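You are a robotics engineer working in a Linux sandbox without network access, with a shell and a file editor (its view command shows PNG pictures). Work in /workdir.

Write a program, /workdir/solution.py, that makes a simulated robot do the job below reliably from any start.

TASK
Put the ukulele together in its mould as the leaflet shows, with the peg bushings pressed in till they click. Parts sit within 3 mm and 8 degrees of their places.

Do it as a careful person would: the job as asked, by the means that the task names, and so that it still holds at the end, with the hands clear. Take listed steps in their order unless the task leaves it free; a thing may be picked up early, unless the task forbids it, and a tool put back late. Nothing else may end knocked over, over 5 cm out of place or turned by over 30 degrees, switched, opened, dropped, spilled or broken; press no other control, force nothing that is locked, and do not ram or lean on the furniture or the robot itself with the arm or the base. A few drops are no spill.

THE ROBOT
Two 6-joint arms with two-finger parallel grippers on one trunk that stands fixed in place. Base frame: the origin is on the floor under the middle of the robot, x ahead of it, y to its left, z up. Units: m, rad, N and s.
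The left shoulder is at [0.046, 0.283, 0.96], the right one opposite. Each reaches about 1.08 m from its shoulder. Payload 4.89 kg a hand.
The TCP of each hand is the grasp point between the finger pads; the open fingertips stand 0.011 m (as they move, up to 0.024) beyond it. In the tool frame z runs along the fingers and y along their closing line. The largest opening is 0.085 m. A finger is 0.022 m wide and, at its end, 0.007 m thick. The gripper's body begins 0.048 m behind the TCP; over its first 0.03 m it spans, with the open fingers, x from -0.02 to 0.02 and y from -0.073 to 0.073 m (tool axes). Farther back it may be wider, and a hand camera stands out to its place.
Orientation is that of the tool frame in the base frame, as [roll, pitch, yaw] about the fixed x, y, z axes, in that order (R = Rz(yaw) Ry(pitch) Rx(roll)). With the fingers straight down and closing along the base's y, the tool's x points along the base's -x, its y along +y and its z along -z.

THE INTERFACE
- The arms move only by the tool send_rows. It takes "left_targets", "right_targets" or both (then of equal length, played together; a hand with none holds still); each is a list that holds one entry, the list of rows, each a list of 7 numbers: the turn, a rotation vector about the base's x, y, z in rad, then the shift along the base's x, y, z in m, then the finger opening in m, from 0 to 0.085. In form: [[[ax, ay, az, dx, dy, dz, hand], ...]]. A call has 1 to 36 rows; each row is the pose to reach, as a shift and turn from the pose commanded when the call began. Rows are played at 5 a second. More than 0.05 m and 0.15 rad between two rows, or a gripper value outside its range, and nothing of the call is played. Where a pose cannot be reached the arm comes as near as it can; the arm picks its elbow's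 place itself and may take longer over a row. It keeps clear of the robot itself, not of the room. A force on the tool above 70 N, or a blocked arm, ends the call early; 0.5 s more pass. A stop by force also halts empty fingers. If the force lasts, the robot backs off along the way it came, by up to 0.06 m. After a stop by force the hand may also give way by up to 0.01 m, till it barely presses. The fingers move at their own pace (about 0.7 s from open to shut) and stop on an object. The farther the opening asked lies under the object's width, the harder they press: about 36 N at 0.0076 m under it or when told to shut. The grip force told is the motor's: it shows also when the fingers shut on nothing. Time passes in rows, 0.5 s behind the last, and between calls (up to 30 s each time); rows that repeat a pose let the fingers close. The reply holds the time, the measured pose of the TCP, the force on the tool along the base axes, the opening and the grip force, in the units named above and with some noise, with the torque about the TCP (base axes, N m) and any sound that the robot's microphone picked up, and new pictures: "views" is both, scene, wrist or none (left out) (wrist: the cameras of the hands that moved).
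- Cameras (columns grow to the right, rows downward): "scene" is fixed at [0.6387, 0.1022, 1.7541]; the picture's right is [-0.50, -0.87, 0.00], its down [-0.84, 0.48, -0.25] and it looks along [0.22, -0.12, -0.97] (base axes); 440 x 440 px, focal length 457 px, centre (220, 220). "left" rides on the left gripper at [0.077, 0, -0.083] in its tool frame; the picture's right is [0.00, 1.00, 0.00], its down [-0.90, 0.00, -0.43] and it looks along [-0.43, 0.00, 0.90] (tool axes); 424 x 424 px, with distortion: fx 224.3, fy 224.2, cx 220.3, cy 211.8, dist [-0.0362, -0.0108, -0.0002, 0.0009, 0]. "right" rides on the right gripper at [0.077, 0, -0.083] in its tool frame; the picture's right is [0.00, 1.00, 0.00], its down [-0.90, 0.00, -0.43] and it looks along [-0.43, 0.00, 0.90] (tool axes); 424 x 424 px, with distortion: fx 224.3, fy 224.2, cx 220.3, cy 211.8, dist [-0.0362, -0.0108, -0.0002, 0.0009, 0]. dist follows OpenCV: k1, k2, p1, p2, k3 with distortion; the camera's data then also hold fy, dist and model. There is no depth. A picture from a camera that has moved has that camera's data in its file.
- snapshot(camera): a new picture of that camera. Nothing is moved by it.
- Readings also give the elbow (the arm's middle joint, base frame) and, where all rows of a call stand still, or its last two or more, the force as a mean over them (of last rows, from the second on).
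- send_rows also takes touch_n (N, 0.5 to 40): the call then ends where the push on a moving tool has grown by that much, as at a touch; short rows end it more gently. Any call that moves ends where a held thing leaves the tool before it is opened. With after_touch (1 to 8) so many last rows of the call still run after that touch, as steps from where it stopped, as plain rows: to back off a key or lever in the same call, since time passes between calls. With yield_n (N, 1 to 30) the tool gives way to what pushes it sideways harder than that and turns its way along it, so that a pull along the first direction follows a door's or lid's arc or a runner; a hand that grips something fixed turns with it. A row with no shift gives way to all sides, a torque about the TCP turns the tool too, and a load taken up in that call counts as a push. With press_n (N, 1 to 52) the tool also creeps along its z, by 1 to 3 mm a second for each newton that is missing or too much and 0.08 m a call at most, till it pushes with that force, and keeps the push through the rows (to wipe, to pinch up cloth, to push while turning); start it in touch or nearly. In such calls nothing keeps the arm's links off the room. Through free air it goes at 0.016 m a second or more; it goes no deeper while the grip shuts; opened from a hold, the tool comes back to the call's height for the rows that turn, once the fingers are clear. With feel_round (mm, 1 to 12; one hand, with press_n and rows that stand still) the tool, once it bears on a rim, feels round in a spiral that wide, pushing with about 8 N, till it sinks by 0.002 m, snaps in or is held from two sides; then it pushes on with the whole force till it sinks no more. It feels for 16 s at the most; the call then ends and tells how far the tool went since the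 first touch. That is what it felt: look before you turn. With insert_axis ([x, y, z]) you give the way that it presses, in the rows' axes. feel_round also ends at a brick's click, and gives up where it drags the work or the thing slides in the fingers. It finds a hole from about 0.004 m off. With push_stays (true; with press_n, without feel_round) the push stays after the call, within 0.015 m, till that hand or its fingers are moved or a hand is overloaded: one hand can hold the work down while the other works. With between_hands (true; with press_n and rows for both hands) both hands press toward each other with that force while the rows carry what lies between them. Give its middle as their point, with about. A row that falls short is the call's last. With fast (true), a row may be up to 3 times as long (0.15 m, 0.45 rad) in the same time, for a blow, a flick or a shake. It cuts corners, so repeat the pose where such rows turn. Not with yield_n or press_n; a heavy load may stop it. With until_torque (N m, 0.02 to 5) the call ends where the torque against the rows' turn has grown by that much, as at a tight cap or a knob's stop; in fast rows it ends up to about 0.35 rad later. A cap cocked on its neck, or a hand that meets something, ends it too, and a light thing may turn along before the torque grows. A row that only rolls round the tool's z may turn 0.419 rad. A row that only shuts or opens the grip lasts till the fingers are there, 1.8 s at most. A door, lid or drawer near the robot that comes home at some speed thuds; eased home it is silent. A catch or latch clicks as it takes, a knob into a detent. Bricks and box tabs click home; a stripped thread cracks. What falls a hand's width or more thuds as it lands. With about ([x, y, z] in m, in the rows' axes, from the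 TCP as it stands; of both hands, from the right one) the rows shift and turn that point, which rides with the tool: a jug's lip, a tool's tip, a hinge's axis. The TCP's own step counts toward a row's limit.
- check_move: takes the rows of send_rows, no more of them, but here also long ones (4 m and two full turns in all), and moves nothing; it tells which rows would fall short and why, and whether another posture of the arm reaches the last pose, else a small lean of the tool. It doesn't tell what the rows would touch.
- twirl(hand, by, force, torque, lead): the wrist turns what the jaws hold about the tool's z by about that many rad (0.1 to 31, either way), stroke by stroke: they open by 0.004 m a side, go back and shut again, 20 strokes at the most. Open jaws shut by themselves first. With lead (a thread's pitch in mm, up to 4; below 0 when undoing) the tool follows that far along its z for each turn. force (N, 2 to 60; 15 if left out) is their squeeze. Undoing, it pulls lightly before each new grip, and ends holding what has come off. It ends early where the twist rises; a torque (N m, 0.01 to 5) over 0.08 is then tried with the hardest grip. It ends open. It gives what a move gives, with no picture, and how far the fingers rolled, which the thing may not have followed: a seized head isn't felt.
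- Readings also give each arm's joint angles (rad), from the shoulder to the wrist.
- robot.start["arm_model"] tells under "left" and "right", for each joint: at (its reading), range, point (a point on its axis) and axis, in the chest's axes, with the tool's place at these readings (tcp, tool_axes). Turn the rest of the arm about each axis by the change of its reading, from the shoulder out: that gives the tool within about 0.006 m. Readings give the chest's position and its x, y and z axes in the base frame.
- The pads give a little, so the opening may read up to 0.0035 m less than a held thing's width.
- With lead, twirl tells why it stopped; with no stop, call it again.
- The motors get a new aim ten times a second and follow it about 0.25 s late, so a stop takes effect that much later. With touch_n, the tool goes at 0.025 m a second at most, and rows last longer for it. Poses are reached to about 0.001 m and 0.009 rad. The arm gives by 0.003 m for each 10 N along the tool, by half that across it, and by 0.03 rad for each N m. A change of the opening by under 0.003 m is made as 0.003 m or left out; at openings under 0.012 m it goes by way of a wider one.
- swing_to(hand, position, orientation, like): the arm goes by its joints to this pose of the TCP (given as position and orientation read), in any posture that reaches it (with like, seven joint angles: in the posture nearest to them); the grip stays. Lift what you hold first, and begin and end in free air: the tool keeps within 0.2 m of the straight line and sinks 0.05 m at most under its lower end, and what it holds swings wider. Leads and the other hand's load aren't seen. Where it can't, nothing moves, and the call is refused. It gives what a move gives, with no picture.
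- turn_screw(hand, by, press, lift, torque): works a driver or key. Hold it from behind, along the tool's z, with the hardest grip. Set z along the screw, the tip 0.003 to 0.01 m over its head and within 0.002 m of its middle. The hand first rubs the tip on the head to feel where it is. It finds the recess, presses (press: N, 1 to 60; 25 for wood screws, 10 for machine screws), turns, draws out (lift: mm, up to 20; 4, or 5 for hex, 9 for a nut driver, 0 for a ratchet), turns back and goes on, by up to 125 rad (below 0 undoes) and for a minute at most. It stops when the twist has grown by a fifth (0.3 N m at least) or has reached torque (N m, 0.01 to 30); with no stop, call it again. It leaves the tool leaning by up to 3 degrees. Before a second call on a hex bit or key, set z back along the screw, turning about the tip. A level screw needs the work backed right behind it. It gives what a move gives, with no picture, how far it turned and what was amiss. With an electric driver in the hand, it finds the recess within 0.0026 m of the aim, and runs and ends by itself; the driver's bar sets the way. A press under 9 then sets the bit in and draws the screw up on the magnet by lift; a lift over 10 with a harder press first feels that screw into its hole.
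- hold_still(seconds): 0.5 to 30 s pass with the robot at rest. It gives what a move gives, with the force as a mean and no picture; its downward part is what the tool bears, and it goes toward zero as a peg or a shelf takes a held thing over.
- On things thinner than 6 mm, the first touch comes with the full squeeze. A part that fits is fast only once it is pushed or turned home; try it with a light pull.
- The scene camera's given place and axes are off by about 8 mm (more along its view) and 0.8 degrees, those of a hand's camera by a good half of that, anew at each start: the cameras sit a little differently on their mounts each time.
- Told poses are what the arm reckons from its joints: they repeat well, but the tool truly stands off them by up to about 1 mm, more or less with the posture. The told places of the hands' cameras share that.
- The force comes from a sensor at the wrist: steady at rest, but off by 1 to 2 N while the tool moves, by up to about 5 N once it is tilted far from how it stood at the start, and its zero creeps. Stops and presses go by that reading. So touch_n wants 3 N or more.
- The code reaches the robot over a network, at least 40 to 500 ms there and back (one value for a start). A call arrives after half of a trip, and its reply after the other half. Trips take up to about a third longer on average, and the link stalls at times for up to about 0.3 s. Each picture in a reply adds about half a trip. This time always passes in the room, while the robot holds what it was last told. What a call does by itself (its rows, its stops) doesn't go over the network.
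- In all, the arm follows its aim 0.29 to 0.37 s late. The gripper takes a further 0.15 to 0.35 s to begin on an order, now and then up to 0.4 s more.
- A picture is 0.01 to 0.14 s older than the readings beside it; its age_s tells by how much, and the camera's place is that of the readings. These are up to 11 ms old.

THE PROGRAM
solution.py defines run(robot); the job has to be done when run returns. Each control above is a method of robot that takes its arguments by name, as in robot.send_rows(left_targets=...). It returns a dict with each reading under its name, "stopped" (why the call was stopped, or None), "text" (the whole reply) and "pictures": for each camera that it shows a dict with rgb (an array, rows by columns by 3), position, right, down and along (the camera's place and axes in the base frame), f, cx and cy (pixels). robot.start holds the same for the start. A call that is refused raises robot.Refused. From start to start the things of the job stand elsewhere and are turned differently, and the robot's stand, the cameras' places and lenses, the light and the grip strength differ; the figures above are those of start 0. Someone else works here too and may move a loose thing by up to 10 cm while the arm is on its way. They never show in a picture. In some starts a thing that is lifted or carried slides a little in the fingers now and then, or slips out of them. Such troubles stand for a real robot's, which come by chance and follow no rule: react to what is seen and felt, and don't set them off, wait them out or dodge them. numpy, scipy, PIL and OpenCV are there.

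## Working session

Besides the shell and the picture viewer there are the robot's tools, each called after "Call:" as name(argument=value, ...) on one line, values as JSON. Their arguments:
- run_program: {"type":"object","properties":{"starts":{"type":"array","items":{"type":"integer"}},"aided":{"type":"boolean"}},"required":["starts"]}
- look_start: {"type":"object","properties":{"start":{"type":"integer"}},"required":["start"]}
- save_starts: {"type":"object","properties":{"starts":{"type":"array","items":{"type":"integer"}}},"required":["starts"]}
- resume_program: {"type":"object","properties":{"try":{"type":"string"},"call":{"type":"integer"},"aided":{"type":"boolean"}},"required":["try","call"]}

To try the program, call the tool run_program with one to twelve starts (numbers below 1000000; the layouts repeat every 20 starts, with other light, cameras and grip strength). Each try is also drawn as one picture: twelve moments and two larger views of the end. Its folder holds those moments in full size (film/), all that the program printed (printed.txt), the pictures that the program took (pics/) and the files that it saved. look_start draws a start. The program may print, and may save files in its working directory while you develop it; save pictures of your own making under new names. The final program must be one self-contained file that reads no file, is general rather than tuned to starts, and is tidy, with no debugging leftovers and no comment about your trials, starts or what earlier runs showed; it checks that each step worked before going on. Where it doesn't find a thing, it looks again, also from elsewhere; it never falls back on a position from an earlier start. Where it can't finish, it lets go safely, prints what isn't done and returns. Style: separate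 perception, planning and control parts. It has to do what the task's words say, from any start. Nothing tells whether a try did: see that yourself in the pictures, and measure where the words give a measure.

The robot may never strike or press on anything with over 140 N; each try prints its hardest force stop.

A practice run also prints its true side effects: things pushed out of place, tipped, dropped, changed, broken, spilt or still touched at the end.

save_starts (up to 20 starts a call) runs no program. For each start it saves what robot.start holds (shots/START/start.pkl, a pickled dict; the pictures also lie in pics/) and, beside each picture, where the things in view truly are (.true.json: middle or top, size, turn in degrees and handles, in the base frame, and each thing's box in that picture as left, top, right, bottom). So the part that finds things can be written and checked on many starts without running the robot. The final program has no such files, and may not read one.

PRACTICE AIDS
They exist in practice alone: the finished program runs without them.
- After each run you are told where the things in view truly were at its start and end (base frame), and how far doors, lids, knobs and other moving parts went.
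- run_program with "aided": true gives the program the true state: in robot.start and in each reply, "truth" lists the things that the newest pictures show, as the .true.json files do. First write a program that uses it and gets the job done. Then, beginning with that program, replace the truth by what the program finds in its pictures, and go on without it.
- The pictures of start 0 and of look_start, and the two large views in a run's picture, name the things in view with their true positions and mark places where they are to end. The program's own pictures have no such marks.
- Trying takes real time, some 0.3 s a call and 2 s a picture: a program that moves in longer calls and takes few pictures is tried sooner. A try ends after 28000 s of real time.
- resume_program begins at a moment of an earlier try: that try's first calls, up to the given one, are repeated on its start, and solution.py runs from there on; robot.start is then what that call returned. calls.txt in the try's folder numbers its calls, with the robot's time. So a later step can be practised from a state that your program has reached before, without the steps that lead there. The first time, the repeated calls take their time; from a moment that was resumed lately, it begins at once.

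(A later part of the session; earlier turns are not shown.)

```bash
cd /workdir/dev; cat src/c_edges.py src/f_picture.py
```

```text
# ======================================================================================
# Drawings of the gripper and the kit
# ======================================================================================

@dataclass
class Edges:
    """Sample points on the outlines that a part shows, in the part's own frame."""
    point: np.ndarray
    tangent: np.ndarray
    outward: np.ndarray
    tint: np.ndarray

    @staticmethod
    def join(parts):
        return Edges(*(np.concatenate([getattr(e, name) for e in parts])
                       for name in ("point", "tangent", "outward", "tint")))

    def only(self, chosen):
        return Edges(self.point[chosen], self.tangent[chosen], self.outward[chosen],
                     self.tint[chosen])


# How the inside of an outline differs from its outside, as weights on log red, green, blue.
LIGHTER = np.array([0.35, 0.45, 0.2])
DARKER = -LIGHTER
REDDER = np.array([1.0, -1.0, 0.0])
WARMER = np.array([0.7, 0.0, -0.7])
PALER = 0.6 * (LIGHTER + WARMER)
EITHER = np.zeros(3)


class Outline:
    """A level line through corners (mm), with the inside on its left.

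    With a depth it is the top of a wall. Where that wall faces the camera, 'facing' says
    whether its "top" edge, its "foot" or "none" of them is to be matched.
    """

    def __init__(self, corners, z, tint, closed=True, depth=0.0, facing="top", pitch=2.0,
                 margin=0.8):
        corners = np.asarray(corners, float)
        ends = np.roll(corners, -1, 0)
        points, tangents = [], []
        for a, b in list(zip(corners, ends))[:None if closed else -1]:
            length = np.linalg.norm(b - a)
            count = max(1, round((length - 2 * margin) / pitch))
            at = margin + (np.arange(count) + 0.5) / count * (length - 2 * margin)
            points.append(a + np.outer(at / length, b - a))
            tangents.append(np.tile(unit(b - a), (count, 1)))
        points, tangents = np.concatenate(points), np.concatenate(tangents)
        tangents = np.c_[tangents, np.zeros(len(points))]
        self.edges = Edges(np.c_[points, np.full(len(points), z)] * MM, tangents,
                           np.cross(tangents, Z), np.tile(tint, (len(points), 1)))
        self.depth, self.facing = depth * MM, facing

    def __call__(self, eye):
        e = self.edges
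        if self.facing == "top":
            return e
        faces = np.sum((eye - e.point) * e.outward, 1) > 0
        if self.facing == "none":
            return e.only(~faces)
        return Edges(e.point - np.outer(faces, Z * self.depth), e.tangent, e.outward, e.tint)


def ring(x, y, diameter, z, tint, count=14, **wall):
    angles = np.arange(count) * 2 * np.pi / count
    radius = diameter / 2 / np.cos(np.pi / count)
    corners = np.c_[x + radius * np.cos(angles), y + radius * np.sin(angles)]
    return Outline(corners, z, tint, pitch=99, margin=0, **wall)


def box(x, y, length, width, z, tint, **wall):
    corners = np.array([(-1, -1), (1, -1), (1, 1), (-1, 1)]) * (length / 2, width / 2) + (x, y)
    return Outline(corners, z, tint, **wall)


def both_sides(corners, z, tint, **wall):
    """An open line on the side of negative y, and its mirror image."""
    corners = np.asarray(corners, float)
    return [Outline(c, z, tint, closed=False, **wall) for c in (corners, corners[::-1] * (1, -1))]


def curve(knots, inset=0.0, count=90):
    """A smooth line through the knots, moved to its left by inset."""
    knots = np.asarray(knots, float)
    marks = np.r_[0, np.cumsum(np.linalg.norm(np.diff(knots, axis=0), axis=1))]
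    spline, at = CubicSpline(marks, knots), np.linspace(0, marks[-1], count)
    return spline(at) + inset * unit(spline(at, 1))[:, ::-1] * (-1, 1)


class Shape:
    """The outlines by which a part is recognised."""

    def __init__(self, *outlines):
        self.outlines = outlines

    def __call__(self, eye):
        return Edges.join([outline(eye) for outline in self.outlines])

    def above(self, level):
        """What shows of a part that is sunk in up to this level (mm)."""
        return Shape(*[outline.above(level * MM) if isinstance(outline, Silhouette) else outline
                       for outline in self.outlines])

    def on_any_ground(self, eye):
        """The same edges, whichever side of them is the lighter."""
        edges = self(eye)
        return Edges(edges.point, edges.tangent, edges.outward, 0 * edges.tint)


def line(a, b, outward, tint, count=8):
    """A straight edge from a to b (mm) that is always in view."""
    points = np.linspace(a, b, count) * MM
    edges = Edges(points, *(np.tile(v, (count, 1)) for v in (unit(np.subtract(b, a)), outward, tint)))
    return lambda eye: edges


def prism(corners, low, high):
    """The corner points of an upright convex piece."""
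    return np.array([(x, y, z) for z in (low, high) for x, y in corners]) * MM


def block(x, y, length, width, low, high):
    return prism(np.array([(-1, -1), (1, -1), (1, 1), (-1, 1)]) * (length / 2, width / 2) + (x, y), low, high)


def turned(*profile, x=0.0, y=0.0):
    """The points of a convex piece with round sections, each given as (diameter, z)."""
    angles = np.arange(24) * np.pi / 12
    return np.array([(x + d / 2 * np.cos(a), y + d / 2 * np.sin(a), z) for d, z in profile for a in angles]) * MM


class Silhouette:
    """The outer outline of convex pieces, as seen from any side."""

    def __init__(self, pieces, tint, pitch=1.2):
        self.pieces, self.tint, self.pitch = pieces, tint, pitch * MM

    def above(self, level):
        pieces = [np.maximum(piece, (-1, -1, level)) for piece in self.pieces if piece[:, 2].max() > level]
        return Silhouette(pieces, self.tint, self.pitch / MM)

    def __call__(self, eye):
        ahead = unit(np.concatenate(self.pieces).mean(0) - eye)
        across = np.linalg.svd(ahead[None])[2][1:]
        across[1] = np.cross(ahead, across[0])

        def flat(points):
            return np.float32(1e3 * (points - eye) @ across.T / ((points - eye) @ ahead)[:, None])

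        rims = [piece[cv2.convexHull(flat(piece), returnPoints=False)[:, 0]] for piece in self.pieces]
        found = []
        for rim in rims:
            steps = np.roll(rim, -1, 0) - rim
            seen = np.linalg.norm(np.cross(steps, ahead), axis=1) + 1e-9
            marks = np.r_[0, np.cumsum(seen)]
            at = np.arange(self.pitch / 2, marks[-1], self.pitch)
            side = np.searchsorted(marks, at) - 1
            points = rim[side] + steps[side] * ((at - marks[side]) / seen[side])[:, None]
            edges = Edges(points, unit(steps[side]), unit(np.cross(steps[side], points - eye)),
                          np.tile(self.tint, (len(at), 1)))
            others = [flat(other) for other in rims if other is not rim]
            found.append(edges.only(np.array([
                all(cv2.pointPolygonTest(other, tuple(map(float, p)), True) < -4 for other in others)
                for p in flat(points)], bool)))
        return Edges.join(found)


# ======================================================================================
# Perception
# ======================================================================================

EDGE_NOISE = 0.5


def told_pose(data):
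    axes = np.transpose([data["right"], data["down"], data["along"]])
    return Pose(data["position"], Rotation.from_matrix(axes).as_matrix())


class Picture:
    """A picture with its lens and the pose of its camera (x right, y down, z ahead)."""

    def __init__(self, data, camera, tool=None, opening=None):
        self.camera, self.tool, self.opening = camera, tool, opening
        self.rgb = np.asarray(data["rgb"], np.float32)
        self.log = np.log(cv2.GaussianBlur(self.rgb, (0, 0), 0.6) + 12)
        self.focal = np.array([data["f"], data.get("fy", data["f"])])
        self.centre = np.array([data["cx"], data["cy"]]) - 0.5
        self.distortion = np.array(data.get("dist", np.zeros(5)), float)
        self.clear = np.ones(self.rgb.shape[:2], np.uint8)

    def pixels(self, points):
        """Where points, given in the camera's frame, show in the picture."""
        depth = np.maximum(points[..., 2], 5 * MM)
        x, y = points[..., 0] / depth, points[..., 1] / depth
        k1, k2, p1, p2, k3 = self.distortion
        r = np.minimum(x * x + y * y, 3.0)
        gain = 1 + r * (k1 + r * (k2 + r * k3))
        bent = np.stack([x * gain + 2 * p1 * x * y + p2 * (r + 2 * x * x),
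                         y * gain + p1 * (r + 2 * y * y) + 2 * p2 * x * y], -1)
        return bent * self.focal + self.centre

    def aim(self, mount):
        """Places the camera of a hand's picture on its mount, and hides the hand."""
        self.camera = self.tool @ mount
        self.clear[:] = 1
        self.hide(self.tool, hand_pieces(self.opening))

    def uncovered(self):
        """A copy in which nothing is hidden."""
        other = copy(self)
        other.clear = np.ones_like(self.clear)
        return other

    def project(self, points):
        return self.pixels(self.camera.inv(points))

    def hide(self, pose, pieces, margin=2):
        """Notes that these pieces cover what lies behind them."""
        placed = self.camera.inv @ pose
        for piece in pieces:
            points = placed(piece)
            points = points[points[:, 2] > 0.01]
            if len(points) > 2:
                outline = cv2.convexHull(np.int32(np.rint(self.pixels(points))))
                cv2.fillConvexPoly(self.clear, outline, 0)
                cv2.polylines(self.clear, [outline], True, 0, 2 * margin + 1)

    def sample(self, image, pixels, how=cv2.INTER_LINEAR):
        grid = np.asarray(pixels, np.float32).reshape(len(pixels), -1, 2)
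        values = cv2.remap(image, grid, None, how)
        return values.reshape(pixels.shape[:-1] + image.shape[2:])

    def shows(self, pixels):
        size = np.array(self.clear.shape[::-1])
        inside = np.all((pixels > 4) & (pixels < size - 5), -1)
        return inside & (self.sample(self.clear, pixels, cv2.INTER_NEAREST) > 0)

    def view_of(self, point):
        """How well a point shows: 0 if not at all, more from near and from above."""
        sight = self.camera.p - point
        return float(self.shows(self.project(point[None]))[0] * unit(sight)[2] ** 2 / np.linalg.norm(sight))

    def normals(self, edges, placed):
        """The pixels of the edges of a part (placed in the camera's frame) and their normals."""
        at = self.pixels(placed(edges.point))
        along = self.pixels(placed(edges.point + edges.tangent * 0.2 * MM)) - at
        out = self.pixels(placed(edges.point + edges.outward * 0.2 * MM)) - at
        normal = unit(along[:, ::-1] * (1, -1))
        return at, normal * np.where(np.sum(normal * out, 1) < 0, -1, 1)[:, None]

    def find_edges(self, at, normal, tint, span):
        """Looks along each normal for a step of the right tint.

        Returns how far out each step lies, in pixels, and a weight that is 0 where none is.
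        """
        offsets = np.arange(-span - 1.5, span + 1.6, 0.5)
        line = at[:, None] + offsets[None, :, None] * normal[:, None]
        side = normal[:, None, ::-1] * (0.7, -0.7)
        colour = sum(self.sample(self.rgb, line + k * side, cv2.INTER_CUBIC) for k in (-1, 0, 1)) / 3
        log = np.log(np.maximum(colour, 0) + 12)
        change = log[:, :-4] - log[:, 4:]
        right_way = np.einsum("nkc,nc->nk", change, tint)
        right_way += ~tint.any(1)[:, None] * np.abs(change).mean(2)
        slope = np.linalg.norm(colour[:, :-4] + colour[:, 1:-3] - colour[:, 3:-1] - colour[:, 4:], axis=2)
        offsets = offsets[2:-2]
        peak = (slope[:, 1:-1] >= slope[:, :-2]) & (slope[:, 1:-1] > slope[:, 2:])
        merit = np.sqrt(np.maximum(right_way[:, 1:-1], 0)) * peak
        merit *= np.exp(-0.5 * (offsets[1:-1] / (0.8 * span)) ** 2)
        best = np.argmax(merit, 1) + 1
        rows = np.arange(len(at))
        low, mid, high = (slope[rows, best + k] for k in (-1, 0, 1))
        between = 0.25 * (low - high) / np.minimum(low - 2 * mid + high, -1e-6)
        weight = np.clip((right_way[rows, best] - 0.04) / 0.12, 0, 1) * peak[rows, best - 1]
        return offsets[best] + np.clip(between, -0.25, 0.25), weight


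@dataclass
class Fit:
    """What a fit found: its values, the share of edges matched and how sure the values are."""
    values: np.ndarray
    match: float
    seen: int
    spread: np.ndarray


def fit_edges(views, prior, spans=(5, 3, 2, 1.5, 1.5), start=None):
    """Finds the values that lay model edges on the edges in pictures.

    Each view is (picture, shape, place), where place(values) is the pose of the shape in
    that camera's frame. The values are expected near 0, give or take 'prior'.
    """
    prior = np.asarray(prior, float)
    values = np.zeros(len(prior)) if start is None else np.array(start, float)
    free = np.flatnonzero(prior > 0)
    spread = prior.copy()
    for span in spans:
        slopes, offsets, weights = [np.zeros((0, len(free)))], [np.zeros(0)], [np.zeros(0)]
        for picture, shape, place in views:
            placed = place(values)
            edges = shape(placed.inv.p)
            edges = edges.only(picture.shows(picture.pixels(placed(edges.point))))
            if not len(edges.point):
                continue
            at, normal = picture.normals(edges, placed)
            offset, weight = picture.find_edges(at, normal, edges.tint, span)
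            steps = np.eye(len(prior))[free] * 1e-5
            moved = [picture.pixels(place(values + step)(edges.point)) - at for step in steps]
            slopes.append(np.einsum("pnk,nk->np", np.reshape(moved, (-1, len(at), 2)), normal) / 1e-5)
            offsets.append(offset)
            weights.append(weight)
        slope, offset, weight = map(np.concatenate, (slopes, offsets, weights))
        step = np.zeros(len(free))
        for softness in (1.0, 0.5, 0.3, 0.25, 0.25):
            miss = offset - slope @ step
            trust = weight / (1 + (miss / (softness * span)) ** 2) ** 2 / EDGE_NOISE ** 2
            normal_matrix = slope.T @ (slope * trust[:, None]) + np.diag(prior[free] ** -2)
            step = np.linalg.solve(normal_matrix,
                                   slope.T @ (trust * offset) - values[free] / prior[free] ** 2)
        values[free] += step
        spread[free] = np.sqrt(np.diag(np.linalg.inv(normal_matrix)))
    matched = (np.abs(offset - slope @ step) < 0.8) & (weight > 0.2)
    return Fit(values, float(matched.sum() / max(len(matched), 1)), len(matched), spread)
```

```bash
cd /workdir/dev; cat src/g_search.py src/h_bench.py
```

```text
def refit(shape, pose, pivot, pictures, prior, spans=(4, 2.5, 1.5, 1.5), start=None):
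    """Moves the pose about the pivot's axes till the shape lies on its edges in the pictures."""
    local = pivot.inv @ pose
    views = [(picture, shape, lambda twist, eye=picture.camera.inv: eye @ pivot.nudged(twist) @ local)
             for picture in pictures]
    fit = fit_edges(views, prior, spans, start)
    return pivot.nudged(fit.values) @ local, fit


def sureness(across, up, tilt, yaw):
    """A prior for refit, from millimetres and degrees."""
    return np.array([across * MM, across * MM, up * MM, tilt * DEG, tilt * DEG, yaw * DEG])


class Chart:
    """The edges of some pictures, laid onto level planes over a rectangle of the bench."""

    def __init__(self, pictures, low, high, grain):
        self.pictures, self.low, self.grain = pictures, np.array(low[:2]), grain
        xs, ys = (np.arange(a, b, grain) for a, b in zip(low[:2], high[:2]))
        self.cells = np.stack(np.meshgrid(xs, ys), -1)
        self.planes, self.slopes = {}, {}

    def plane(self, level):
        """Each picture's log colours on this plane, with how well it sees each cell."""
        if level not in self.planes:
            coarse = np.dstack([self.cells[::4, ::4], np.full(self.cells[::4, ::4].shape[:2], level)])
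            self.planes[level] = []
            for picture in self.pictures:
                sight = picture.camera.p - coarse
                maps = np.dstack([picture.project(coarse), unit(sight)[..., 2] ** 4]).astype(np.float32)
                maps = cv2.warpAffine(maps, np.array([[4.0, 0, 0], [0, 4, 0]]), self.cells.shape[1::-1],
                                      borderMode=cv2.BORDER_REPLICATE)
                weight = picture.shows(maps[..., :2]) * maps[..., 2]
                if weight.any():
                    blur = 0.4 * self.grain * picture.focal[0] / abs(sight[0, 0, 2])
                    colours = picture.sample(cv2.GaussianBlur(picture.log, (0, 0), blur), maps[..., :2])
                    self.planes[level].append((colours, weight))
        return self.planes[level]

    def slope(self, level, tint):
        """The direction in which the tint falls off on this plane, of length near 1 at an edge."""
        if (level, tint) not in self.slopes:
            total, weights = np.zeros((2, *self.cells.shape[:2]), np.float32), 0.02
            for colours, weight in self.plane(level):
                grey = colours @ np.float32(tint)
                fall = np.array([cv2.Sobel(grey, cv2.CV_32F, *way, scale=-1 / 8) for way in ((1, 0), (0, 1))])
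                total += fall * (weight / (np.hypot(*fall) + 0.025))
                weights = weights + weight
            self.slopes[level, tint] = total / weights
        return self.slopes[level, tint]


def balanced(edges):
    """A choice of the edges, with shares such that a part's ends count as much as its sides."""
    main = np.linalg.eigh(edges.outward.T @ edges.outward)[1][:, 2]
    is_side = np.abs(edges.outward @ main) > 0.7
    groups = [np.flatnonzero(member) for member in (is_side, ~is_side)]
    groups = [group[::len(group) // 40 + 1] for group in groups]
    return edges.only(np.concatenate(groups)), np.concatenate([np.full(len(group), 0.5 / len(group)) for group in groups])


def search(pictures, kind, stances, low, high, count=1, yaws=None):
    """The likeliest poses of a part whose middle lies between two corners, with their scores.

    A stance is a pose of the part with its middle over the origin; it is tried at the given
    yaws, else at all.
    """
    grain = kind.grain * MM
    pad = int(kind.radius / grain) + 2
    chart = Chart(pictures, np.subtract(low, pad * grain), np.add(high, pad * grain), grain)
    rows, columns = np.array(chart.cells.shape[:2]) - 2 * pad
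    best, choice, tried = np.full((rows, columns), -1, np.float32), np.zeros((rows, columns), int), []
    for stance in stances:
        edges = kind.shape(stance.inv(stance.p * Z + Z))
        edges, shares = balanced(edges.only(edges.tint.any(1)))
        points, normals = stance(edges.point), unit(edges.outward @ stance.R.T * (1, 1, 0)) * shares[:, None]
        slopes = [chart.slope(round(z / 0.003) * 0.003, tuple(tint)) for z, tint in zip(points[:, 2], edges.tint)]
        arm = np.hypot(*points[:, :2].T).max()
        span = 2 * np.pi / (kind.turns or 1) if stance.tilt < 0.1 else 2 * np.pi
        every = np.arange(0, span, 1.4 * grain / arm) if arm > 0.008 else [0.0]
        for yaw in every if yaws is None else yaws:
            spin = Pose.level((0, 0, 0), yaw)
            score = np.zeros((rows, columns), np.float32)
            for (i, j, _), normal, slope in zip(np.rint(spin(points) / grain).astype(int) + pad, spin(normals), slopes):
                for axis in (0, 1):
                    cv2.scaleAdd(slope[axis, j:j + rows, i:i + columns], normal[axis], score, score)
            choice[score > best] = len(tried)
            np.maximum(best, score, out=best)
            tried.append(spin @ stance)
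    found = []
    for _ in range(count):
        row, column = np.unravel_index(best.argmax(), best.shape)
        place = chart.cells[row + pad, column + pad]
        found.append((float(best[row, column]), tried[choice[row, column]].shifted(np.r_[place, 0])))
        cv2.circle(best, (int(column), int(row)), int(min(kind.radius, 0.009) / grain) + 1, -1, -1)
    return found


def standing(kind, height, R=np.eye(3)):
    """The stance of a part that is turned by R and rests at this height."""
    return Pose(np.r_[-(R @ kind.middle)[:2], height - (kind.corners @ R[2]).min()], R)


def pivot_of(kind, pose):
    """Level axes at the part's middle."""
    return Pose.level(pose(kind.middle), bearing(pose.R[:, 1]) - np.pi / 2)


def find_mould(scene):
    """The pose of the mould, roughly, from the scene camera's picture."""
    eye, along = scene.camera.p, scene.camera.R[:, 2]
    found = []
    for height in np.arange(0.55, 0.96, 0.05):
        middle = eye + along * (height - eye[2]) / along[2]
        found += search([scene], HOLLOW, [standing(HOLLOW, height)], middle - 0.4, middle + 0.4)
    pose = max(found, key=lambda entry: entry[0])[1]
    ray = unit(pose(HOLLOW.middle) - eye)
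    tries = [pose.shifted(ray * step) for step in np.arange(-0.06, 0.061, 0.02)]
    fits = [refit(MOULD.shape, start, pivot_of(HOLLOW, start), [scene], sureness(15, 20, 0, 3), (3, 2, 1.5, 1))
            for start in tries]
    return max(fits, key=lambda entry: entry[1].match)


MOUNT_PRIOR = np.array([4, 4, 8, 7, 7, 7]) * MM


def fit_fingers(picture):
    """How a hand's camera sits, from the look of its fingers alone, as a twist of the mount."""
    views = [(picture, finger_edges(picture.opening), lambda twist: CAMERA_MOUNT.nudged(twist).inv)]
    sideways = (-7, -3.5, 0, 3.5, 7)
    starts = [np.r_[x, y, z, 0, 0, 0] * MM for x in sideways for y in sideways for z in (-14, -7, 0, 7, 14)]
    fits = [fit_edges(views, MOUNT_PRIOR * (1, 1, 1, 0, 0, 0), (4, 2), start) for start in starts]
    fits = [fit_edges(views, MOUNT_PRIOR, (3, 2, 1.5), fit.values) for fit in sorted(fits, key=lambda f: -f.match)[:8]]
    return max(fits, key=lambda fit: fit.match).values


def calibrate(pictures, mould):
    """Finds how a hand's camera sits, and where the mould stands, from several views of it."""
    fingers = [picture.uncovered() for picture in pictures[:3]]
    twist = fit_fingers(fingers[0])
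    for picture in pictures:
        picture.aim(CAMERA_MOUNT.nudged(twist))
    middle = mould(MOULD.middle)
    stances = [standing(MOULD, mould.p[2] + step) for step in np.arange(-30, 31, 7.5) * MM]
    mould = search(pictures, MOULD, stances, middle - 0.045, middle + 0.045, yaws=mould.yaw + np.arange(-4, 4.1, 0.5) * DEG)[0][1]
    views = [(picture, finger_edges(picture.opening), lambda v: CAMERA_MOUNT.nudged(v[:6]).inv) for picture in fingers]
    views += [(picture, MOULD.shape,
               lambda v, tool=picture.tool: (tool @ CAMERA_MOUNT.nudged(v[:6])).inv @ mould.nudged(v[6:]))
              for picture in pictures]
    fit = fit_edges(views, np.r_[MOUNT_PRIOR, sureness(5, 5, 0.03, 1)], (6, 4, 3, 2, 1.5, 1.5), np.r_[twist, np.zeros(6)])
    found = mould.nudged(fit.values[6:])
    return CAMERA_MOUNT.nudged(fit.values[:6]), Pose.level(found.p, found.yaw), fit


@dataclass(eq=False)
class Thing:
    kind: Kind
    pose: Pose
    seated: bool = False

    @property
    def middle(self):
        return self.pose(self.kind.middle)

    @property
    def pieces(self):
        return [self.pose(piece) for piece in self.kind.pieces]


def cover(picture, things, level):
    """Hides what the things cover of all that lies under this level."""
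    picture.hide(Pose(), [np.maximum(piece, (-9, -9, level)) for thing in things for piece in thing.pieces
                          if piece[:, 2].max() > level + 1.5 * MM], margin=1)


def best_views(pictures, point, count=3):
    return sorted(pictures, key=lambda picture: -picture.view_of(point))[:count]


def spot(pictures, kind, stances, low, high, count=1):
    """The poses of up to count parts of a kind between two corners, best first."""
    loose = kind.slant > 1
    prior = np.array([3 * MM, 3 * MM, (2 if loose else 0.3) * MM, kind.slant * DEG, min(kind.slant, 0.4) * DEG, 5 * DEG])
    found = []
    for score, pose in search(pictures, kind, stances, low, high, count + 4):
        if score > 0.35:
            pose, fit = refit(kind.shape.above(kind.pocket), pose, pivot_of(kind, pose),
                              best_views(pictures, pose(kind.middle)), prior, (6, 4, 3, 2, 1.5)[0 if loose else 2:])
            if fit.match > 0.5:
                found.append((score * fit.match, pose))
    chosen = []
    for _, pose in sorted(found, key=lambda entry: -entry[0]):
        if all(np.linalg.norm(pose(kind.middle) - other(kind.middle)) > 0.007 for other in chosen):
            chosen.append(pose)
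    return chosen[:count]


class Bench:
    """What is known to stand on the bench."""
    SEARCH_ORDER = [SOUNDBOARD, NECK, TRAY, FRETBOARD, RACK, LONG_BRACE, SHORT_BRACE, BRIDGE, SADDLE, NUT,
                    BUSHING, PEG, PIN]

    def __init__(self, mould):
        self.mould, self.floor = mould, mould.p[2]
        self.things = [Thing(MOULD, mould, seated=True)]

    def of_kind(self, kind, seated):
        return [thing for thing in self.things if thing.kind is kind and thing.seated == seated]

    def missing(self, kind):
        return (4 if kind in (PEG, BUSHING, PIN) else 1) - sum(thing.kind is kind for thing in self.things)

    def pieces(self, without=None):
        return [piece for thing in self.things if thing is not without for piece in thing.pieces]

    def stances(self, kind):
        found = [standing(kind, self.floor + rest * MM) for rest in kind.rests]
        if kind in (SHORT_BRACE, LONG_BRACE):
            found += [standing(kind, self.floor + rest * MM, turn(Y * np.pi / 2)) for rest in (0, 8)]
        return found

    def take_stock(self, pictures, kinds=SEARCH_ORDER, around=None):
        """Looks in the pictures for all that is missing, on the whole bench or around a point."""
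        corners = self.mould(np.array([(-400, -320, 0), (300, 170, 0)]) * MM)
        low, high = (corners.min(0), corners.max(0)) if around is None else (around - 0.13, around + 0.13)
        masked = []
        for kind in filter(self.missing, kinds):
            for thing in self.things:
                if thing not in masked and thing.kind not in (TRAY, RACK):
                    masked.append(thing)
                    for picture in pictures:
                        picture.hide(thing.pose, thing.kind.pieces, margin=0)
            for pose in spot(pictures, kind, self.stances(kind), low, high, self.missing(kind)):
                self.things.append(Thing(kind, self.squared(kind, pose)))

    def squared(self, kind, pose):
        """A peg in the tray hides its button, but the pocket holds that along the tray."""
        for tray in self.of_kind(TRAY, False):
            if kind is PEG and pose.p[2] > self.floor + 2 * MM:
                return Pose.level(pose.p, tray.pose.yaw)
        return pose


def relocate(thing, pictures, bench):
    """The pose of a loose thing that should still lie where it was; None if it doesn't."""
    kind = thing.kind
    for picture in pictures:
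        cover(picture, [other for other in bench.things if other is not thing], thing.pose(kind.corners)[:, 2].max())
    slant = kind.slant * DEG if len(pictures) > 1 else min(kind.slant, 0.4) * DEG
    yaw = 0 if kind.radius < 0.03 and kind.pinches[0].closing is None else 2 * DEG
    prior = [2 * MM, 2 * MM, 0.4 * MM + 0.02 * slant, slant, min(slant, 0.3 * DEG), yaw]
    pose, fit = refit(kind.shape.above(kind.pocket), thing.pose, pivot_of(kind, thing.pose), pictures, prior,
                      (6, 4, 2.5, 1.5, 1.5))
    return pose if fit.match > 0.5 and fit.seen > 10 else None


def measure_held(picture, kind, expected, point):
    """The pose of a part that should be in the fingers; None if it doesn't show there."""
    pivot = Pose.level(expected(point), bearing(picture.tool.R[:, 1]) - np.pi / 2)
    sway = 2 * DEG if kind is PIN else 0.5 * DEG
    prior = [1.5 * MM, 0.5 * MM, 0.4 * MM, sway, max(sway, 0.8 * DEG), 0.5 * DEG]
    pose, fit = refit(kind.in_hand or kind.shape.on_any_ground, expected, pivot, [picture], prior, (4, 3, 2, 1.5, 1.5))
    return pose if fit.match > 0.4 and fit.seen > 5 else None


def measure_host(picture, shape, pose, point):
    """Where a seated part is, as this picture has it, most surely near the point."""
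    prior = sureness(1.2, 0.6, 0.15, 0.3)
    found, fit = refit(shape, pose, Pose(point, pose.R), [picture], prior, (4, 3, 2, 1.5, 1.5))
    return found if fit.match > 0.4 and fit.seen > 10 else pose


def measure_seated(picture, step, seat):
    """The pose of a part that should be in its seat; None if it doesn't show there."""
    kind = step.kind
    yaw = 2 if kind.pinches[0].closing is not None else 0
    pose, fit = refit(kind.shape.above(step.sunk).on_any_ground, seat, pivot_of(kind, seat), [picture],
                      sureness(1.5, 0.5, 0.3, yaw), (4, 3, 2, 1.5, 1.5))
    return pose if fit.match > 0.45 and fit.seen > 5 else None
```

```bash
cd /workdir/dev; cat src/m_kinematics.py src/n_relief.py src/o_grips.py
```

```text
# ======================================================================================
# Planning
# ======================================================================================

def leaning(azimuth, lean, camera_ahead=True):
    """A tool that points down and by 'lean' toward 'azimuth', and closes across that way.

    With the camera ahead, a lean of 25 degrees makes it look straight down.
    """
    down = np.diag([1.0, -1, -1] if camera_ahead else [-1.0, 1, -1])
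    return turn(Z * azimuth) @ turn(-Y * lean) @ down


def looking(target, distance, R):
    """The tool pose with orientation R whose camera sees the target clear above the fingers."""
    camera = Pose(R=R) @ CAMERA_MOUNT
    return Pose(target - camera(unit([0, -0.27, 1]) * distance), R)


class Kinematics:
    """One arm in closed form.

    A posture is the azimuth of the arm's plane, the place of the first wrist joint in that
    plane, and the three wrist angles. Between two postures in reach, all lie in reach.
    """
    SPIN_MARGIN = 0.02
    STRETCH_MARGIN = 0.005

    def __init__(self, start, side):
        model = start["arm_model"][side]
        chest = Pose(start["chest position"], np.transpose(start["chest axes"]))
        base, shoulder, _, elbow, wrist, bend, _ = chest(np.array(model["point"]))
        across = chest.R @ model["axis"][1]
        across *= np.sign(across[1])
        tcp, along = chest(model["tcp"]), chest.R @ model["tool_axes"][2]
        self.base = base
        self.offset = (bend - base) @ across
        self.hand = (tcp - bend) @ along
        self.link = np.linalg.norm(tcp - self.hand * along - bend)
        self.span = sum(np.linalg.norm(np.cross(a - b, across)) for a, b in ((elbow, shoulder), (wrist, elbow)))
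        self.spin = model["range"][6][1]

    def posture(self, pose):
        along = pose.R[:, 2]
        centre = pose.p - self.hand * along - self.base
        azimuth = bearing(centre) - np.arcsin(self.offset / max(np.hypot(*centre[:2]), 0.2))
        ahead, across = heading(azimuth), heading(azimuth + np.pi / 2)
        link = unit(np.cross(along, across))
        wrist = centre - self.link * link
        return np.array([azimuth, wrist @ ahead, wrist[2], np.arctan2(link[2], link @ ahead),
                         np.arcsin(along @ across), np.arctan2(link @ pose.R[:, 1], -link @ pose.R[:, 0])])

    def pose(self, posture):
        azimuth, out, up, pitch, bend, spin = posture
        ahead, across = heading(azimuth), heading(azimuth + np.pi / 2)
        link = np.cos(pitch) * ahead + np.sin(pitch) * Z
        along = np.cos(bend) * np.cross(across, link) + np.sin(bend) * across
        R = np.c_[-link, np.cross(link, along), along] @ turn(Z * spin)
        centre = out * ahead + up * Z + self.offset * across + self.link * link
        return Pose(self.base + centre + self.hand * along, R)

    def reaches(self, *poses):
        for pose in poses:
            _, out, up, pitch, bend, spin = self.posture(pose)
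            if (not 0.25 < np.hypot(out, up) < self.span - self.STRETCH_MARGIN or abs(bend) > 1.2
                    or abs(spin) > self.spin - self.SPIN_MARGIN or not -1.0 < pitch < 1.7):
                return False
        return True

    def in_reach(self, pose):
        """The pose, drawn toward the shoulder if it is too far."""
        posture = self.posture(pose)
        posture[1:3] *= min(1.0, (self.span - self.STRETCH_MARGIN) / np.hypot(*posture[1:3]))
        return self.pose(posture)

    def route(self, start, end):
        """Poses from start to end, a row apart, that begin and end gently."""
        a, b = self.posture(start), self.posture(end)
        probe = [self.pose(a + (b - a) * k / 8) for k in range(9)]
        steps = [p.inv @ q for p, q in zip(probe, probe[1:])]
        rows = 8 * max(max(np.linalg.norm(s.p) / 0.046, np.linalg.norm(turn_vector(s.R)) / 0.14) for s in steps)
        pace = np.ones(int(rows) + 2)
        pace[[0, -1]] = 0.5
        return [self.pose(a + (b - a) * part) for part in np.cumsum(pace) / pace.sum()]


def vantage(model, target, distance, swing=-22 * DEG):
    """A tool pose in reach that looks at the target as steeply as may be, or None.

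    The tool is swung out of the arm's plane, since the wrist's spin ends in that plane.
    """
    for lean in np.arange(10, 62, 3) * DEG:
        pose = looking(target, distance, leaning(bearing(target - model.base) + swing, lean))
        if model.reaches(pose):
            return pose
    return None


def cloud(pieces, pitch):
    """Points all over convex pieces, about a pitch apart."""
    found = []
    for piece in pieces:
        faces = piece[ConvexHull(piece, qhull_options="QJ").simplices]
        count = int(np.ptp(piece, axis=0).max() / pitch) + 2
        shares = np.array([(i, j, count - i - j) for i in range(count + 1) for j in range(count + 1 - i)]) / count
        points = np.r_[piece, (shares @ faces).reshape(-1, 3)]
        found.append(points[np.unique(np.floor(points / pitch), axis=0, return_index=True)[1]])
        found.append(piece)
    return np.concatenate(found)


@lru_cache(maxsize=None)
def hand_cloud(opening_mm):
    """Points on the two fingers, and on the rest of the hand."""
    pieces = hand_pieces(opening_mm * MM)
    return cloud(pieces[:4], 2 * MM), cloud(pieces[4:] + [CAMERA_HOUSING], 8 * MM)


@lru_cache(maxsize=None)
def part_cloud(kind):
    return cloud(kind.pieces, max(kind.radius / 15, 2 * MM))


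class Relief:
    """How high things stand on the bench, as a map."""
    CORNER, SIZE = np.array([0.2, -0.8]), (1600, 1200)

    def __init__(self, floor, pieces):
        self.heights = np.full(self.SIZE, floor, np.float32)
        for piece in sorted(pieces, key=lambda piece: piece[:, 2].max()):
            outline = cv2.convexHull(np.int32((piece[:, :2] - self.CORNER) / MM * 16))
            cv2.fillConvexPoly(self.heights, outline, float(max(piece[:, 2].max(), floor)), shift=4)
        self.widened = {0: self.heights}

    def height(self, points, margin_mm=0):
        """The height of the highest thing within the margin of each point."""
        if margin_mm not in self.widened:
            disc = cv2.getStructuringElement(cv2.MORPH_ELLIPSE, (2 * margin_mm + 1,) * 2)
            self.widened[margin_mm] = cv2.dilate(self.heights, disc)
        cells = np.clip(np.rint((points[..., :2] - self.CORNER) / MM).astype(int), 0, np.array(self.SIZE[::-1]) - 1)
        return self.widened[margin_mm][cells[..., 1], cells[..., 0]]

    def clearance(self, points, margin_mm=0):
        return float(np.min(points[..., 2] - self.height(points, margin_mm)))


def safe_route(model, relief, start, end, points):
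    """A route that rises just enough for the points, given in the tool frame, to clear everything."""
    def raised(pose, level):
        return model.in_reach(pose.shifted(Z * max(0.0, level - pose(points)[:, 2].min())))

    for level in relief.heights.min() + np.arange(0.0, 0.26, 0.025):
        first, last = raised(start, level), raised(end, level)
        across = model.route(first, last)
        checked = [first] + across
        checked += [Pose((a.p + b.p) / 2, turn(turn_vector(b.R @ a.R.T) / 2) @ a.R) for a, b in zip(checked, across)]
        if all(relief.clearance(pose(points), 10) > 0.018 for pose in checked):
            break
    rise = model.route(start, first) if np.linalg.norm(first.p - start.p) > MM else []
    sink = model.route(last, end) if np.linalg.norm(last.p - end.p) > MM else []
    return rise + rise[-1:] + across + across[-1:] * bool(sink) + sink


def clear_of(relief, pose, points, margin):
    """The pose, raised if need be so that the points are the margin above everything."""
    return pose.shifted(Z * max(0.0, margin - relief.clearance(pose(points), 4)))


RELEASE_GAP = 6 * MM
STEP_BACK = 0.022


@dataclass
class Grip:
    """A way to hold a part: the pinch and the tool's pose in the part's frame."""
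    pinch: Pinch
    tool: Pose

    @property
    def point(self):
        return np.array(self.pinch.point) * MM

    @property
    def width(self):
        return self.pinch.width * MM

    @property
    def awkwardness(self):
        """Low if, with the part upright, the tool stands steeply and the camera looks straight down."""
        sight = unit(self.tool(CAMERA_MOUNT.p) - self.point)
        return (np.arccos(sight[2]) / (20 * DEG)) ** 2 + (np.arccos(-self.tool.R[2, 2]) / (30 * DEG)) ** 2


def closing_lines(pinch):
    if pinch.closing is None:
        return [heading(angle) for angle in np.arange(0, 360, 15) * DEG]
    return [pinch.closing, -pinch.closing]


def pinching(point, R, width, depth):
    """The tool pose that has the point well inside the pads, whose lowest corner is depth under it."""
    inset = min(depth / (abs(R[2, 0]) + abs(R[2, 2])), FINGER_WIDTH / 2)
    return Pose(point - R @ [-np.sign(R[2, 0]) * (FINGER_WIDTH / 2 - inset), 0, fingertip(width) - inset], R)


def grips_from_above(kind, pose, shallow=1.0):
    """All grips by which the part may be taken as it lies."""
    for pinch in kind.pinches:
        point = pose(np.array(pinch.point) * MM)
        for closing in closing_lines(pinch):
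            across = pose.R @ closing
            if abs(across[2]) < 0.2:
                down = unit(across * across[2] - Z)
                for lean in np.arange(-46, 47, 4) * DEG:
                    along = turn(across * lean) @ down
                    R = np.c_[np.cross(across, along), across, along]
                    tool = pinching(point, R, pinch.width * MM, pinch.depth * shallow * MM)
                    yield Grip(pinch, pose.inv @ tool)


def ahead(tool):
    """The level direction that is up in the picture of the tool's camera."""
    return np.cross(Z, tool.R[:, 1])


def stepped_back(tool, rise):
    """The pose from which the camera sees what was between the fingers."""
    return tool.shifted(Z * rise - STEP_BACK * unit(ahead(tool)))


def fits(tool, openings, relief, own, early=0.0):
    """Whether the fingers clear the relief, and the rest of the hand the part's own relief too."""
    for opening in openings:
        fingers, rest = map(tool, hand_cloud(round(opening / MM)))
        if (relief.clearance(fingers, 1) < 0.4 * MM - early
                or min(relief.clearance(rest, 4), own.clearance(rest, 4)) < 4 * MM):
            return False
    return True


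def strain(model, tool, rise):
    """How far the wrist is from its usual spin; infinite if this pose or the view of it is out of reach."""
    if not model.reaches(tool, tool.shifted(Z * rise), stepped_back(tool, rise + 0.01)):
        return np.inf
    return 0.4 * abs(model.posture(tool)[5] + 2.6)


def seats_of(step, host):
    """The poses that the part may take in its host."""
    turns = step.kind.turns or 24
    return [host @ step.seat @ Pose(R=turn(Z * 2 * np.pi * k / turns)) for k in range(turns)]


class Planner:
    """Chooses how a part is held, so that the hand fits both where it lies and where it goes."""

    def __init__(self, bench, thing, step, host):
        self.thing, self.step, self.seats = thing, step, seats_of(step, host)
        self.relief = Relief(bench.floor, bench.pieces(without=thing))
        self.own = Relief(bench.floor, thing.pieces)
        self.own_seated = Relief(bench.floor, Thing(thing.kind, self.seats[0]).pieces)

    def taking(self, model, grip):
        tool = self.thing.pose @ grip.tool
        cost = strain(model, tool, 0.045)
        openings = (grip.width, grip.width + grip.pinch.gap * MM)
        return cost if cost < np.inf and fits(tool, openings, self.relief, self.own) else np.inf

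    def seating(self, model, grip):
        """The cost and the seat for the easiest way to put the part in with this grip."""
        rise = self.step.entry * MM + 0.02
        costs = [strain(model, seat @ grip.tool, rise) for seat in self.seats]
        for k in np.argsort(costs):
            if costs[k] < np.inf and fits(self.seats[k] @ grip.tool, (grip.width, grip.width + RELEASE_GAP),
                                          self.relief, self.own_seated, self.step.early * MM):
                return costs[k], self.seats[k]
        return np.inf, None

    def direct(self, models):
        """The best (side, grip, seat) for one hand alone, or None."""
        for shallow in (1.0, 0.7):
            best, lowest = None, np.inf
            grips = grips_from_above(self.thing.kind, self.thing.pose, shallow)
            for grip in sorted(grips, key=lambda grip: grip.awkwardness):
                for side, model in models.items():
                    cost = grip.awkwardness + 0.01 * self.thing.kind.pinches.index(grip.pinch)
                    if cost < lowest:
                        cost += self.taking(model, grip)
                    if cost < lowest:
                        effort, seat = self.seating(model, grip)
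                        if cost + effort < lowest:
                            best, lowest = (side, grip, seat), cost + effort
            if best:
                return best
        return None


def pinched(grip, tool):
    """The tool's pose in the part's frame once the closing pads have centred and squared the part."""
    R = tool.R
    if grip.pinch.closing is not None:
        R = turn(np.cross(R[:, 1], grip.tool.R[:, 1])) @ R
    lever = tool.inv(grip.point) * (1, 0, 1)
    return Pose(grip.point - R @ lever, R)
```

```bash
cd /workdir/dev; cat rec.py x3.py x4.py t5.py q1.py q2.py ed.py; ls; ls ../runs
```

```text
# ---- dev: recorder, state, overlays
import pickle, time, traceback, os, sys
from PIL import Image, ImageDraw
np.set_printoptions(suppress=True, linewidth=200, precision=2)
class Recorder:
    def __init__(self, robot, base=0):
        self.robot, self.start, self.Refused, self.log, self.base, self.t = robot, robot.start, robot.Refused, [], base, 0
    def __getattr__(self, name):
        def call(**kw):
            reply = getattr(self.robot, name)(**kw)
            self.log.append((name, kw, reply)); self.t = reply.get('t', self.t)
            extra = [l for l in reply['text'].split('\n') if not l.startswith(('t:', 'left', 'right', 'chest')) and l.strip()]
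            extra = [l for l in extra if 'as much as was asked' not in l and 'picture' not in l.lower()]
            if extra and name != 'snapshot': say('   !', ' '.join(extra)[:300])
            return reply
        return call
    @property
    def n(self): return self.base + len(self.log)
    def save(self):
        pickle.dump((self.start, self.log), open('log.pkl', 'wb'))
OUT = []
def say(*a):
    line = ' '.join(str(x) for x in a); OUT.append(line); open('trace.txt', 'a').write(line + '\n')
KINDS = {k.name: k for k in Bench.SEARCH_ORDER + [MOULD]}
def pack(o):
    if isinstance(o, Kind): return ('#kind', o.name)
    if isinstance(o, Recorder): return ('#robot',)
    if type(o).__name__ in ('Pose', 'Arm', 'Kinematics', 'Bench', 'Thing', 'Job'):
        return ('#obj', type(o).__name__, {k: pack(v) for k, v in o.__dict__.items() if k not in ('reply', 'hold')})
    if isinstance(o, dict): return {k: pack(v) for k, v in o.items()}
    if isinstance(o, list): return [pack(v) for v in o]
    return o
def unpack(o, robot):
    if isinstance(o, tuple) and o and isinstance(o[0], str) and o[0].startswith('#'):
        if o[0] == '#kind': return KINDS[o[1]]
        if o[0] == '#robot': return robot
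        x = object.__new__(globals()[o[1]]); x.hold = None
        x.__dict__.update({k: unpack(v, robot) for k, v in o[2].items()}); return x
    if isinstance(o, dict): return {k: unpack(v, robot) for k, v in o.items()}
    if isinstance(o, list): return [unpack(v, robot) for v in o]
    return o
FITS = []
def overlay_image(pic, shape, pose, size=330):
    placed = pic.camera.inv @ pose; e = shape(placed.inv.p); al = pic.pixels(placed(e.point))
    al = al[np.all((al > 0) & (al < 424), 1)]
    e = e.only(pic.shows(pic.pixels(placed(e.point)))); at = np.zeros((0, 2)); ok = []
    if len(e.point):
        at, n = pic.normals(e, placed); off, w = pic.find_edges(at, n, e.tint, 1.5); ok = (abs(off) < .8) & (w > .2)
    if not len(al): al = np.array([[0, 0], [423, 423.]])
    c, r = (al.min(0) + al.max(0)) / 2, max(np.ptp(al, axis=0).max() / 2 + 8, 26); s = size / (2 * r)
    M = np.array([[s, 0, size / 2 - s * c[0]], [0, s, size / 2 - s * c[1]]])
    o = cv2.warpAffine(pic.rgb, M, (size, size), flags=cv2.INTER_CUBIC)
    im = Image.fromarray((255 * (np.clip(o, 0, 255) / 255) ** .7).astype(np.uint8)); d = ImageDraw.Draw(im)
    for p, k in zip(at @ M[:, :2].T + M[:, 2], ok): d.ellipse([p[0] - 1, p[1] - 1, p[0] + 1, p[1] + 1], fill=(0, 255, 255) if k else (255, 0, 255))
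    return im
_refit = refit
def refit(shape, pose, pivot, pictures, prior, spans=(4, 2.5, 1.5, 1.5), start=None):
    out, fit = _refit(shape, pose, pivot, pictures, prior, spans, start)
    who = sys._getframe(1).f_code.co_name
    if who.startswith(('measure', 'relocate')):
        say('  ', who, fit.values * 1e3, 'sd', fit.spread * 1e3, 'm%.2f n%d' % (fit.match, fit.seen))
        for pic in pictures:
            im = overlay_image(pic, shape, out); ImageDraw.Draw(im).text((2, 2), '%s %.2f' % (who, fit.match), fill='yellow'); FITS.append(im)
    return out, fit
def flush(name):
    if FITS:
        M = Image.new('RGB', (330 * min(len(FITS), 5), 330 * ((len(FITS) + 4) // 5)))
        for k, im in enumerate(FITS): M.paste(im, (330 * (k % 5), 330 * (k // 5)))
        M.save(name + '.png'); FITS.clear()
_feel, _settle, _fingers = Arm.feel, Arm.settle, Arm.fingers
def feel(self, step, force=3.0, pace=0.004):
    p = self.pose; r = _feel(self, step, force, pace)
    say('   feel', force, 'asked %.1f' % (step[2] * 1e3), 'went', (self.pose.p - p.p) * 1e3, r, 'F', self.force, 'w', self.opening); return r
def settle(self, target, keys, play, along=None):
    n = self.robot.n; _settle(self, target, keys, play, along)
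    say('   settle', self.robot.n - n, ((self.pose(keys) - target(keys)) * 1e3).ravel())
def fingers(self, opening):
    _fingers(self, opening); say('   fingers', round(opening * 1e3, 1), self.opening * 1e3, 'F', self.force)
Arm.feel, Arm.settle, Arm.fingers = feel, settle, fingers
def begin(robot, state=None):
    robot = Recorder(robot)
    if state:
        n, o = pickle.load(open(state, 'rb')); robot.base = n
        return robot, unpack(o, robot)
    job = Job(robot); job.survey()
    say('missing', [k.name for k in Bench.SEARCH_ORDER if job.bench.missing(k)])
    return robot, job
def checkpoint(robot, job, k):
    pickle.dump((robot.n, pack(job)), open('state%02d.pkl' % k, 'wb'))
_round = Arm.feel_round
def feel_round(self, *a, **k):
    p = self.pose; t = self.robot.t; _round(self, *a, **k); say('   round', a, 'went', (self.pose.p - p.p) * 1e3, 'F', self.force, 'dt %.1f' % (self.robot.t - t))
Arm.feel_round = feel_round
STATE = None; FIRST = 2; LAST = 20
def run(robot):
    try:
        robot, job = begin(robot, STATE)
        for k, step in list(enumerate(leaflet()))[FIRST:LAST]:
            checkpoint(robot, job, k); say('STEP', k, step.kind.name, 'call', robot.n, 't', robot.t)
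            try:
                job.do(step)
            except Trouble as e:
                say('TROUBLE', e); print('TROUBLE', k, e)
                arm = job.arms[job.working]
                if job.hold is None and not isinstance(e, Lost) or 'place' not in str(e): break
            finally:
                flush('fit%02d' % k)
    except Exception:
        traceback.print_exc()
    robot.save()
def run(robot):
    robot, job = begin(robot, '/workdir/runs/016_start22/state08.pkl')
    try:
      for k in (8, 11, 9, 10):
        step = leaflet()[k]; say('STEP', k, robot.n)
        host, thing = job.bench.of_kind(step.host, True)[0], job.bench.of_kind(step.kind, False)[0]
        side, grip, seat = Planner(job.bench, thing, step, host.pose).direct({side: arm.model for side, arm in job.arms.items()})
        arm = job.use(side); job.take(arm, thing, grip)
        relief = Relief(job.bench.floor, job.bench.pieces(without=thing)); hover = (step.entry + 2.5) * MM
        view = clear_of(relief, stepped_back(seat @ job.hold.grip.tool, hover), arm.bulk(job.hold.load), 5 * MM)
        arm.fly(view, job.airspace(), job.hold.load, lift=0.014)
        seat = job.sight(step, host, seat)
        over = (seat @ job.hold.grip.tool).shifted(Z * hover)
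        arm.go(over); arm.settle(over, job.hold.grip.tool.inv(np.zeros((1,3))), .3*MM); arm.look()
        gap = lambda: (job.hold.pose.p - seat.p)*1e3
        arm.feel(-Z*(hover-8*MM), force=3, pace=0.002); say('gap', gap()); arm.look()
        job.release(); thing.pose, thing.seated = seat, True; arm.look()
        R = arm.aim.R; A = unit(ahead(arm.aim))
        edge = np.array([-np.sign(R[2, 0]) * (FINGER_WIDTH / 2), 0, fingertip(0.0124)])
        height = lambda: (arm.pose(edge) - seat.p)*1e3
        at = lambda back, z: Pose(seat(Z*z*MM) - R @ edge - A*back*MM, R)
        arm.go(at(0, 24)); arm.fingers(0.0075); arm.feel(-Z*0.016); say('flange top', height())
        if height()[2] > 12.5:
            arm.look()
            arm.play([arm.aim]*2, press_n=8, feel_round=2, insert_axis=[0,0,-1]); say('round', height(), arm.force, arm.opening)
        keep = arm.aim
        for n in (34, 1):
            arm.play([arm.aim]*9, press_n=n, insert_axis=[0,0,-1]); say('press', n, height(), arm.force, arm.opening, arm.reply['left_gripper_force'], arm.reply.get('heard'))
        arm.aim = Pose(np.r_[keep.p[:2], arm.pose.p[2]], keep.R)
        arm.fingers(0.014); arm.go(at(0, 25)); say('lag', (arm.pose.p - at(0,25).p)*1e3)
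        job.inspect(arm, step, host, seat, thing)
    except Exception: traceback.print_exc()
    flush('fit'); robot.save()
from tk import *
exec(open('rec.py').read())
def loadjob(fn):
    n,o=pickle.load(open(fn,'rb')); return unpack(o,None)
if __name__=='__main__':
  for fn in sys.argv[1:]:
    job=loadjob(fn); models={s:a.model for s,a in job.arms.items()}
    for k,step in list(enumerate(leaflet()))[2:]:
        host, thing = job.bench.of_kind(step.host, True)[0], job.bench.of_kind(step.kind, False)[0]
        t=time.time(); plan=Planner(job.bench, thing, step, host.pose).direct(models)
        if plan is None: print(k,step.kind.name,None); thing.pose=host.pose@step.seat; thing.seated=True; continue
        side,grip,seat=plan; T=seat@grip.tool
        print(k,step.kind.name,side,'lean %.0f az %.0f'%(np.degrees(np.arccos(-T.R[2,2])),np.degrees(bearing(T.R[:,2]))),'spin %.2f'%models[side].posture(T)[5],'pinch',np.round(grip.pinch.point,1),'low %.1f'%(1e3*(T(hand_cloud(round(grip.pinch.width))[0])[:,2].min()-seat.p[2])),'%.1fs'%(time.time()-t))
        thing.pose=seat; thing.seated=True
from tk import *
start,log=loadrun(sys.argv[1]); a,b=int(sys.argv[2]),int(sys.argv[3]); s=sys.argv[4] if len(sys.argv)>4 else 'left'
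for i,(m,kw,r) in enumerate(log):
    if a<=i<=b and m=='send_rows' and s+'_targets' in kw:
        rows=np.array(kw[s+'_targets'][0])
        print(i,len(rows),'t',r['t'],np.array(r[s+'_position'])*1e3,r[s+'_orientation'],r[s+'_force'],r[s+'_gripper_width'],r[s+'_gripper_force'],'rows',rows[-1,3:]*1e3,kw.get('press_n',''),kw.get('touch_n',''),(r['stopped'] or '')[:30],r.get('heard',''))
from tk import *
start,log=loadrun(sys.argv[1])
ims=[]
for i,(m,kw,r) in enumerate(log):
    if m=='snapshot':
        im=Image.fromarray((255*(np.array(r['pictures']['left']['rgb'])/255)**.6).astype(np.uint8)).crop((190,215,252,300)).resize((248,340),Image.BICUBIC); ims.append(im)
tile(ims,'a',1488)
def sub(f,a,b,n=1):
    f='/workdir/dev/src/'+f if '/' not in f else f
    s=open(f).read(); assert s.count(a)==n,(f,a,s.count(a)); open(f,'w').write(s.replace(a,b))
ba.py
build.sh
cal0.pkl
cal1.pkl
cal2.pkl
chain.txt
e1.py
e2.py
e3.py
e4.py
e5.py
ed.py
f1.py
f2.py
f3.py
g1.pkl
g1.py
g1b.py
g2.pkl
g2.py
kin.py
ov.py
pg.py
q1.py
q2.py
rec.py
show.py
src
t1.py
t2.py
t3.py
t4.py
t5.py
tk.py
tr.py
x1.py
x2.py
x3.py
x4.py
xlib.py
z1.py
z2.py
z3.py
z4.py
002_start12
003_start0
004_start0
005_start0
006_start1
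007_start1
008_start0
008_start21
008_start42
009_start21
010_start21
011_start22
011_start27
011_start31
011_start34
011_start37
011_start39
012_start22
012_start37
013_start22
014_start22
015_start22
015_start31
015_start37
016_start22
016_start31
016_start37
017_start22
018_start22
019_start22
```

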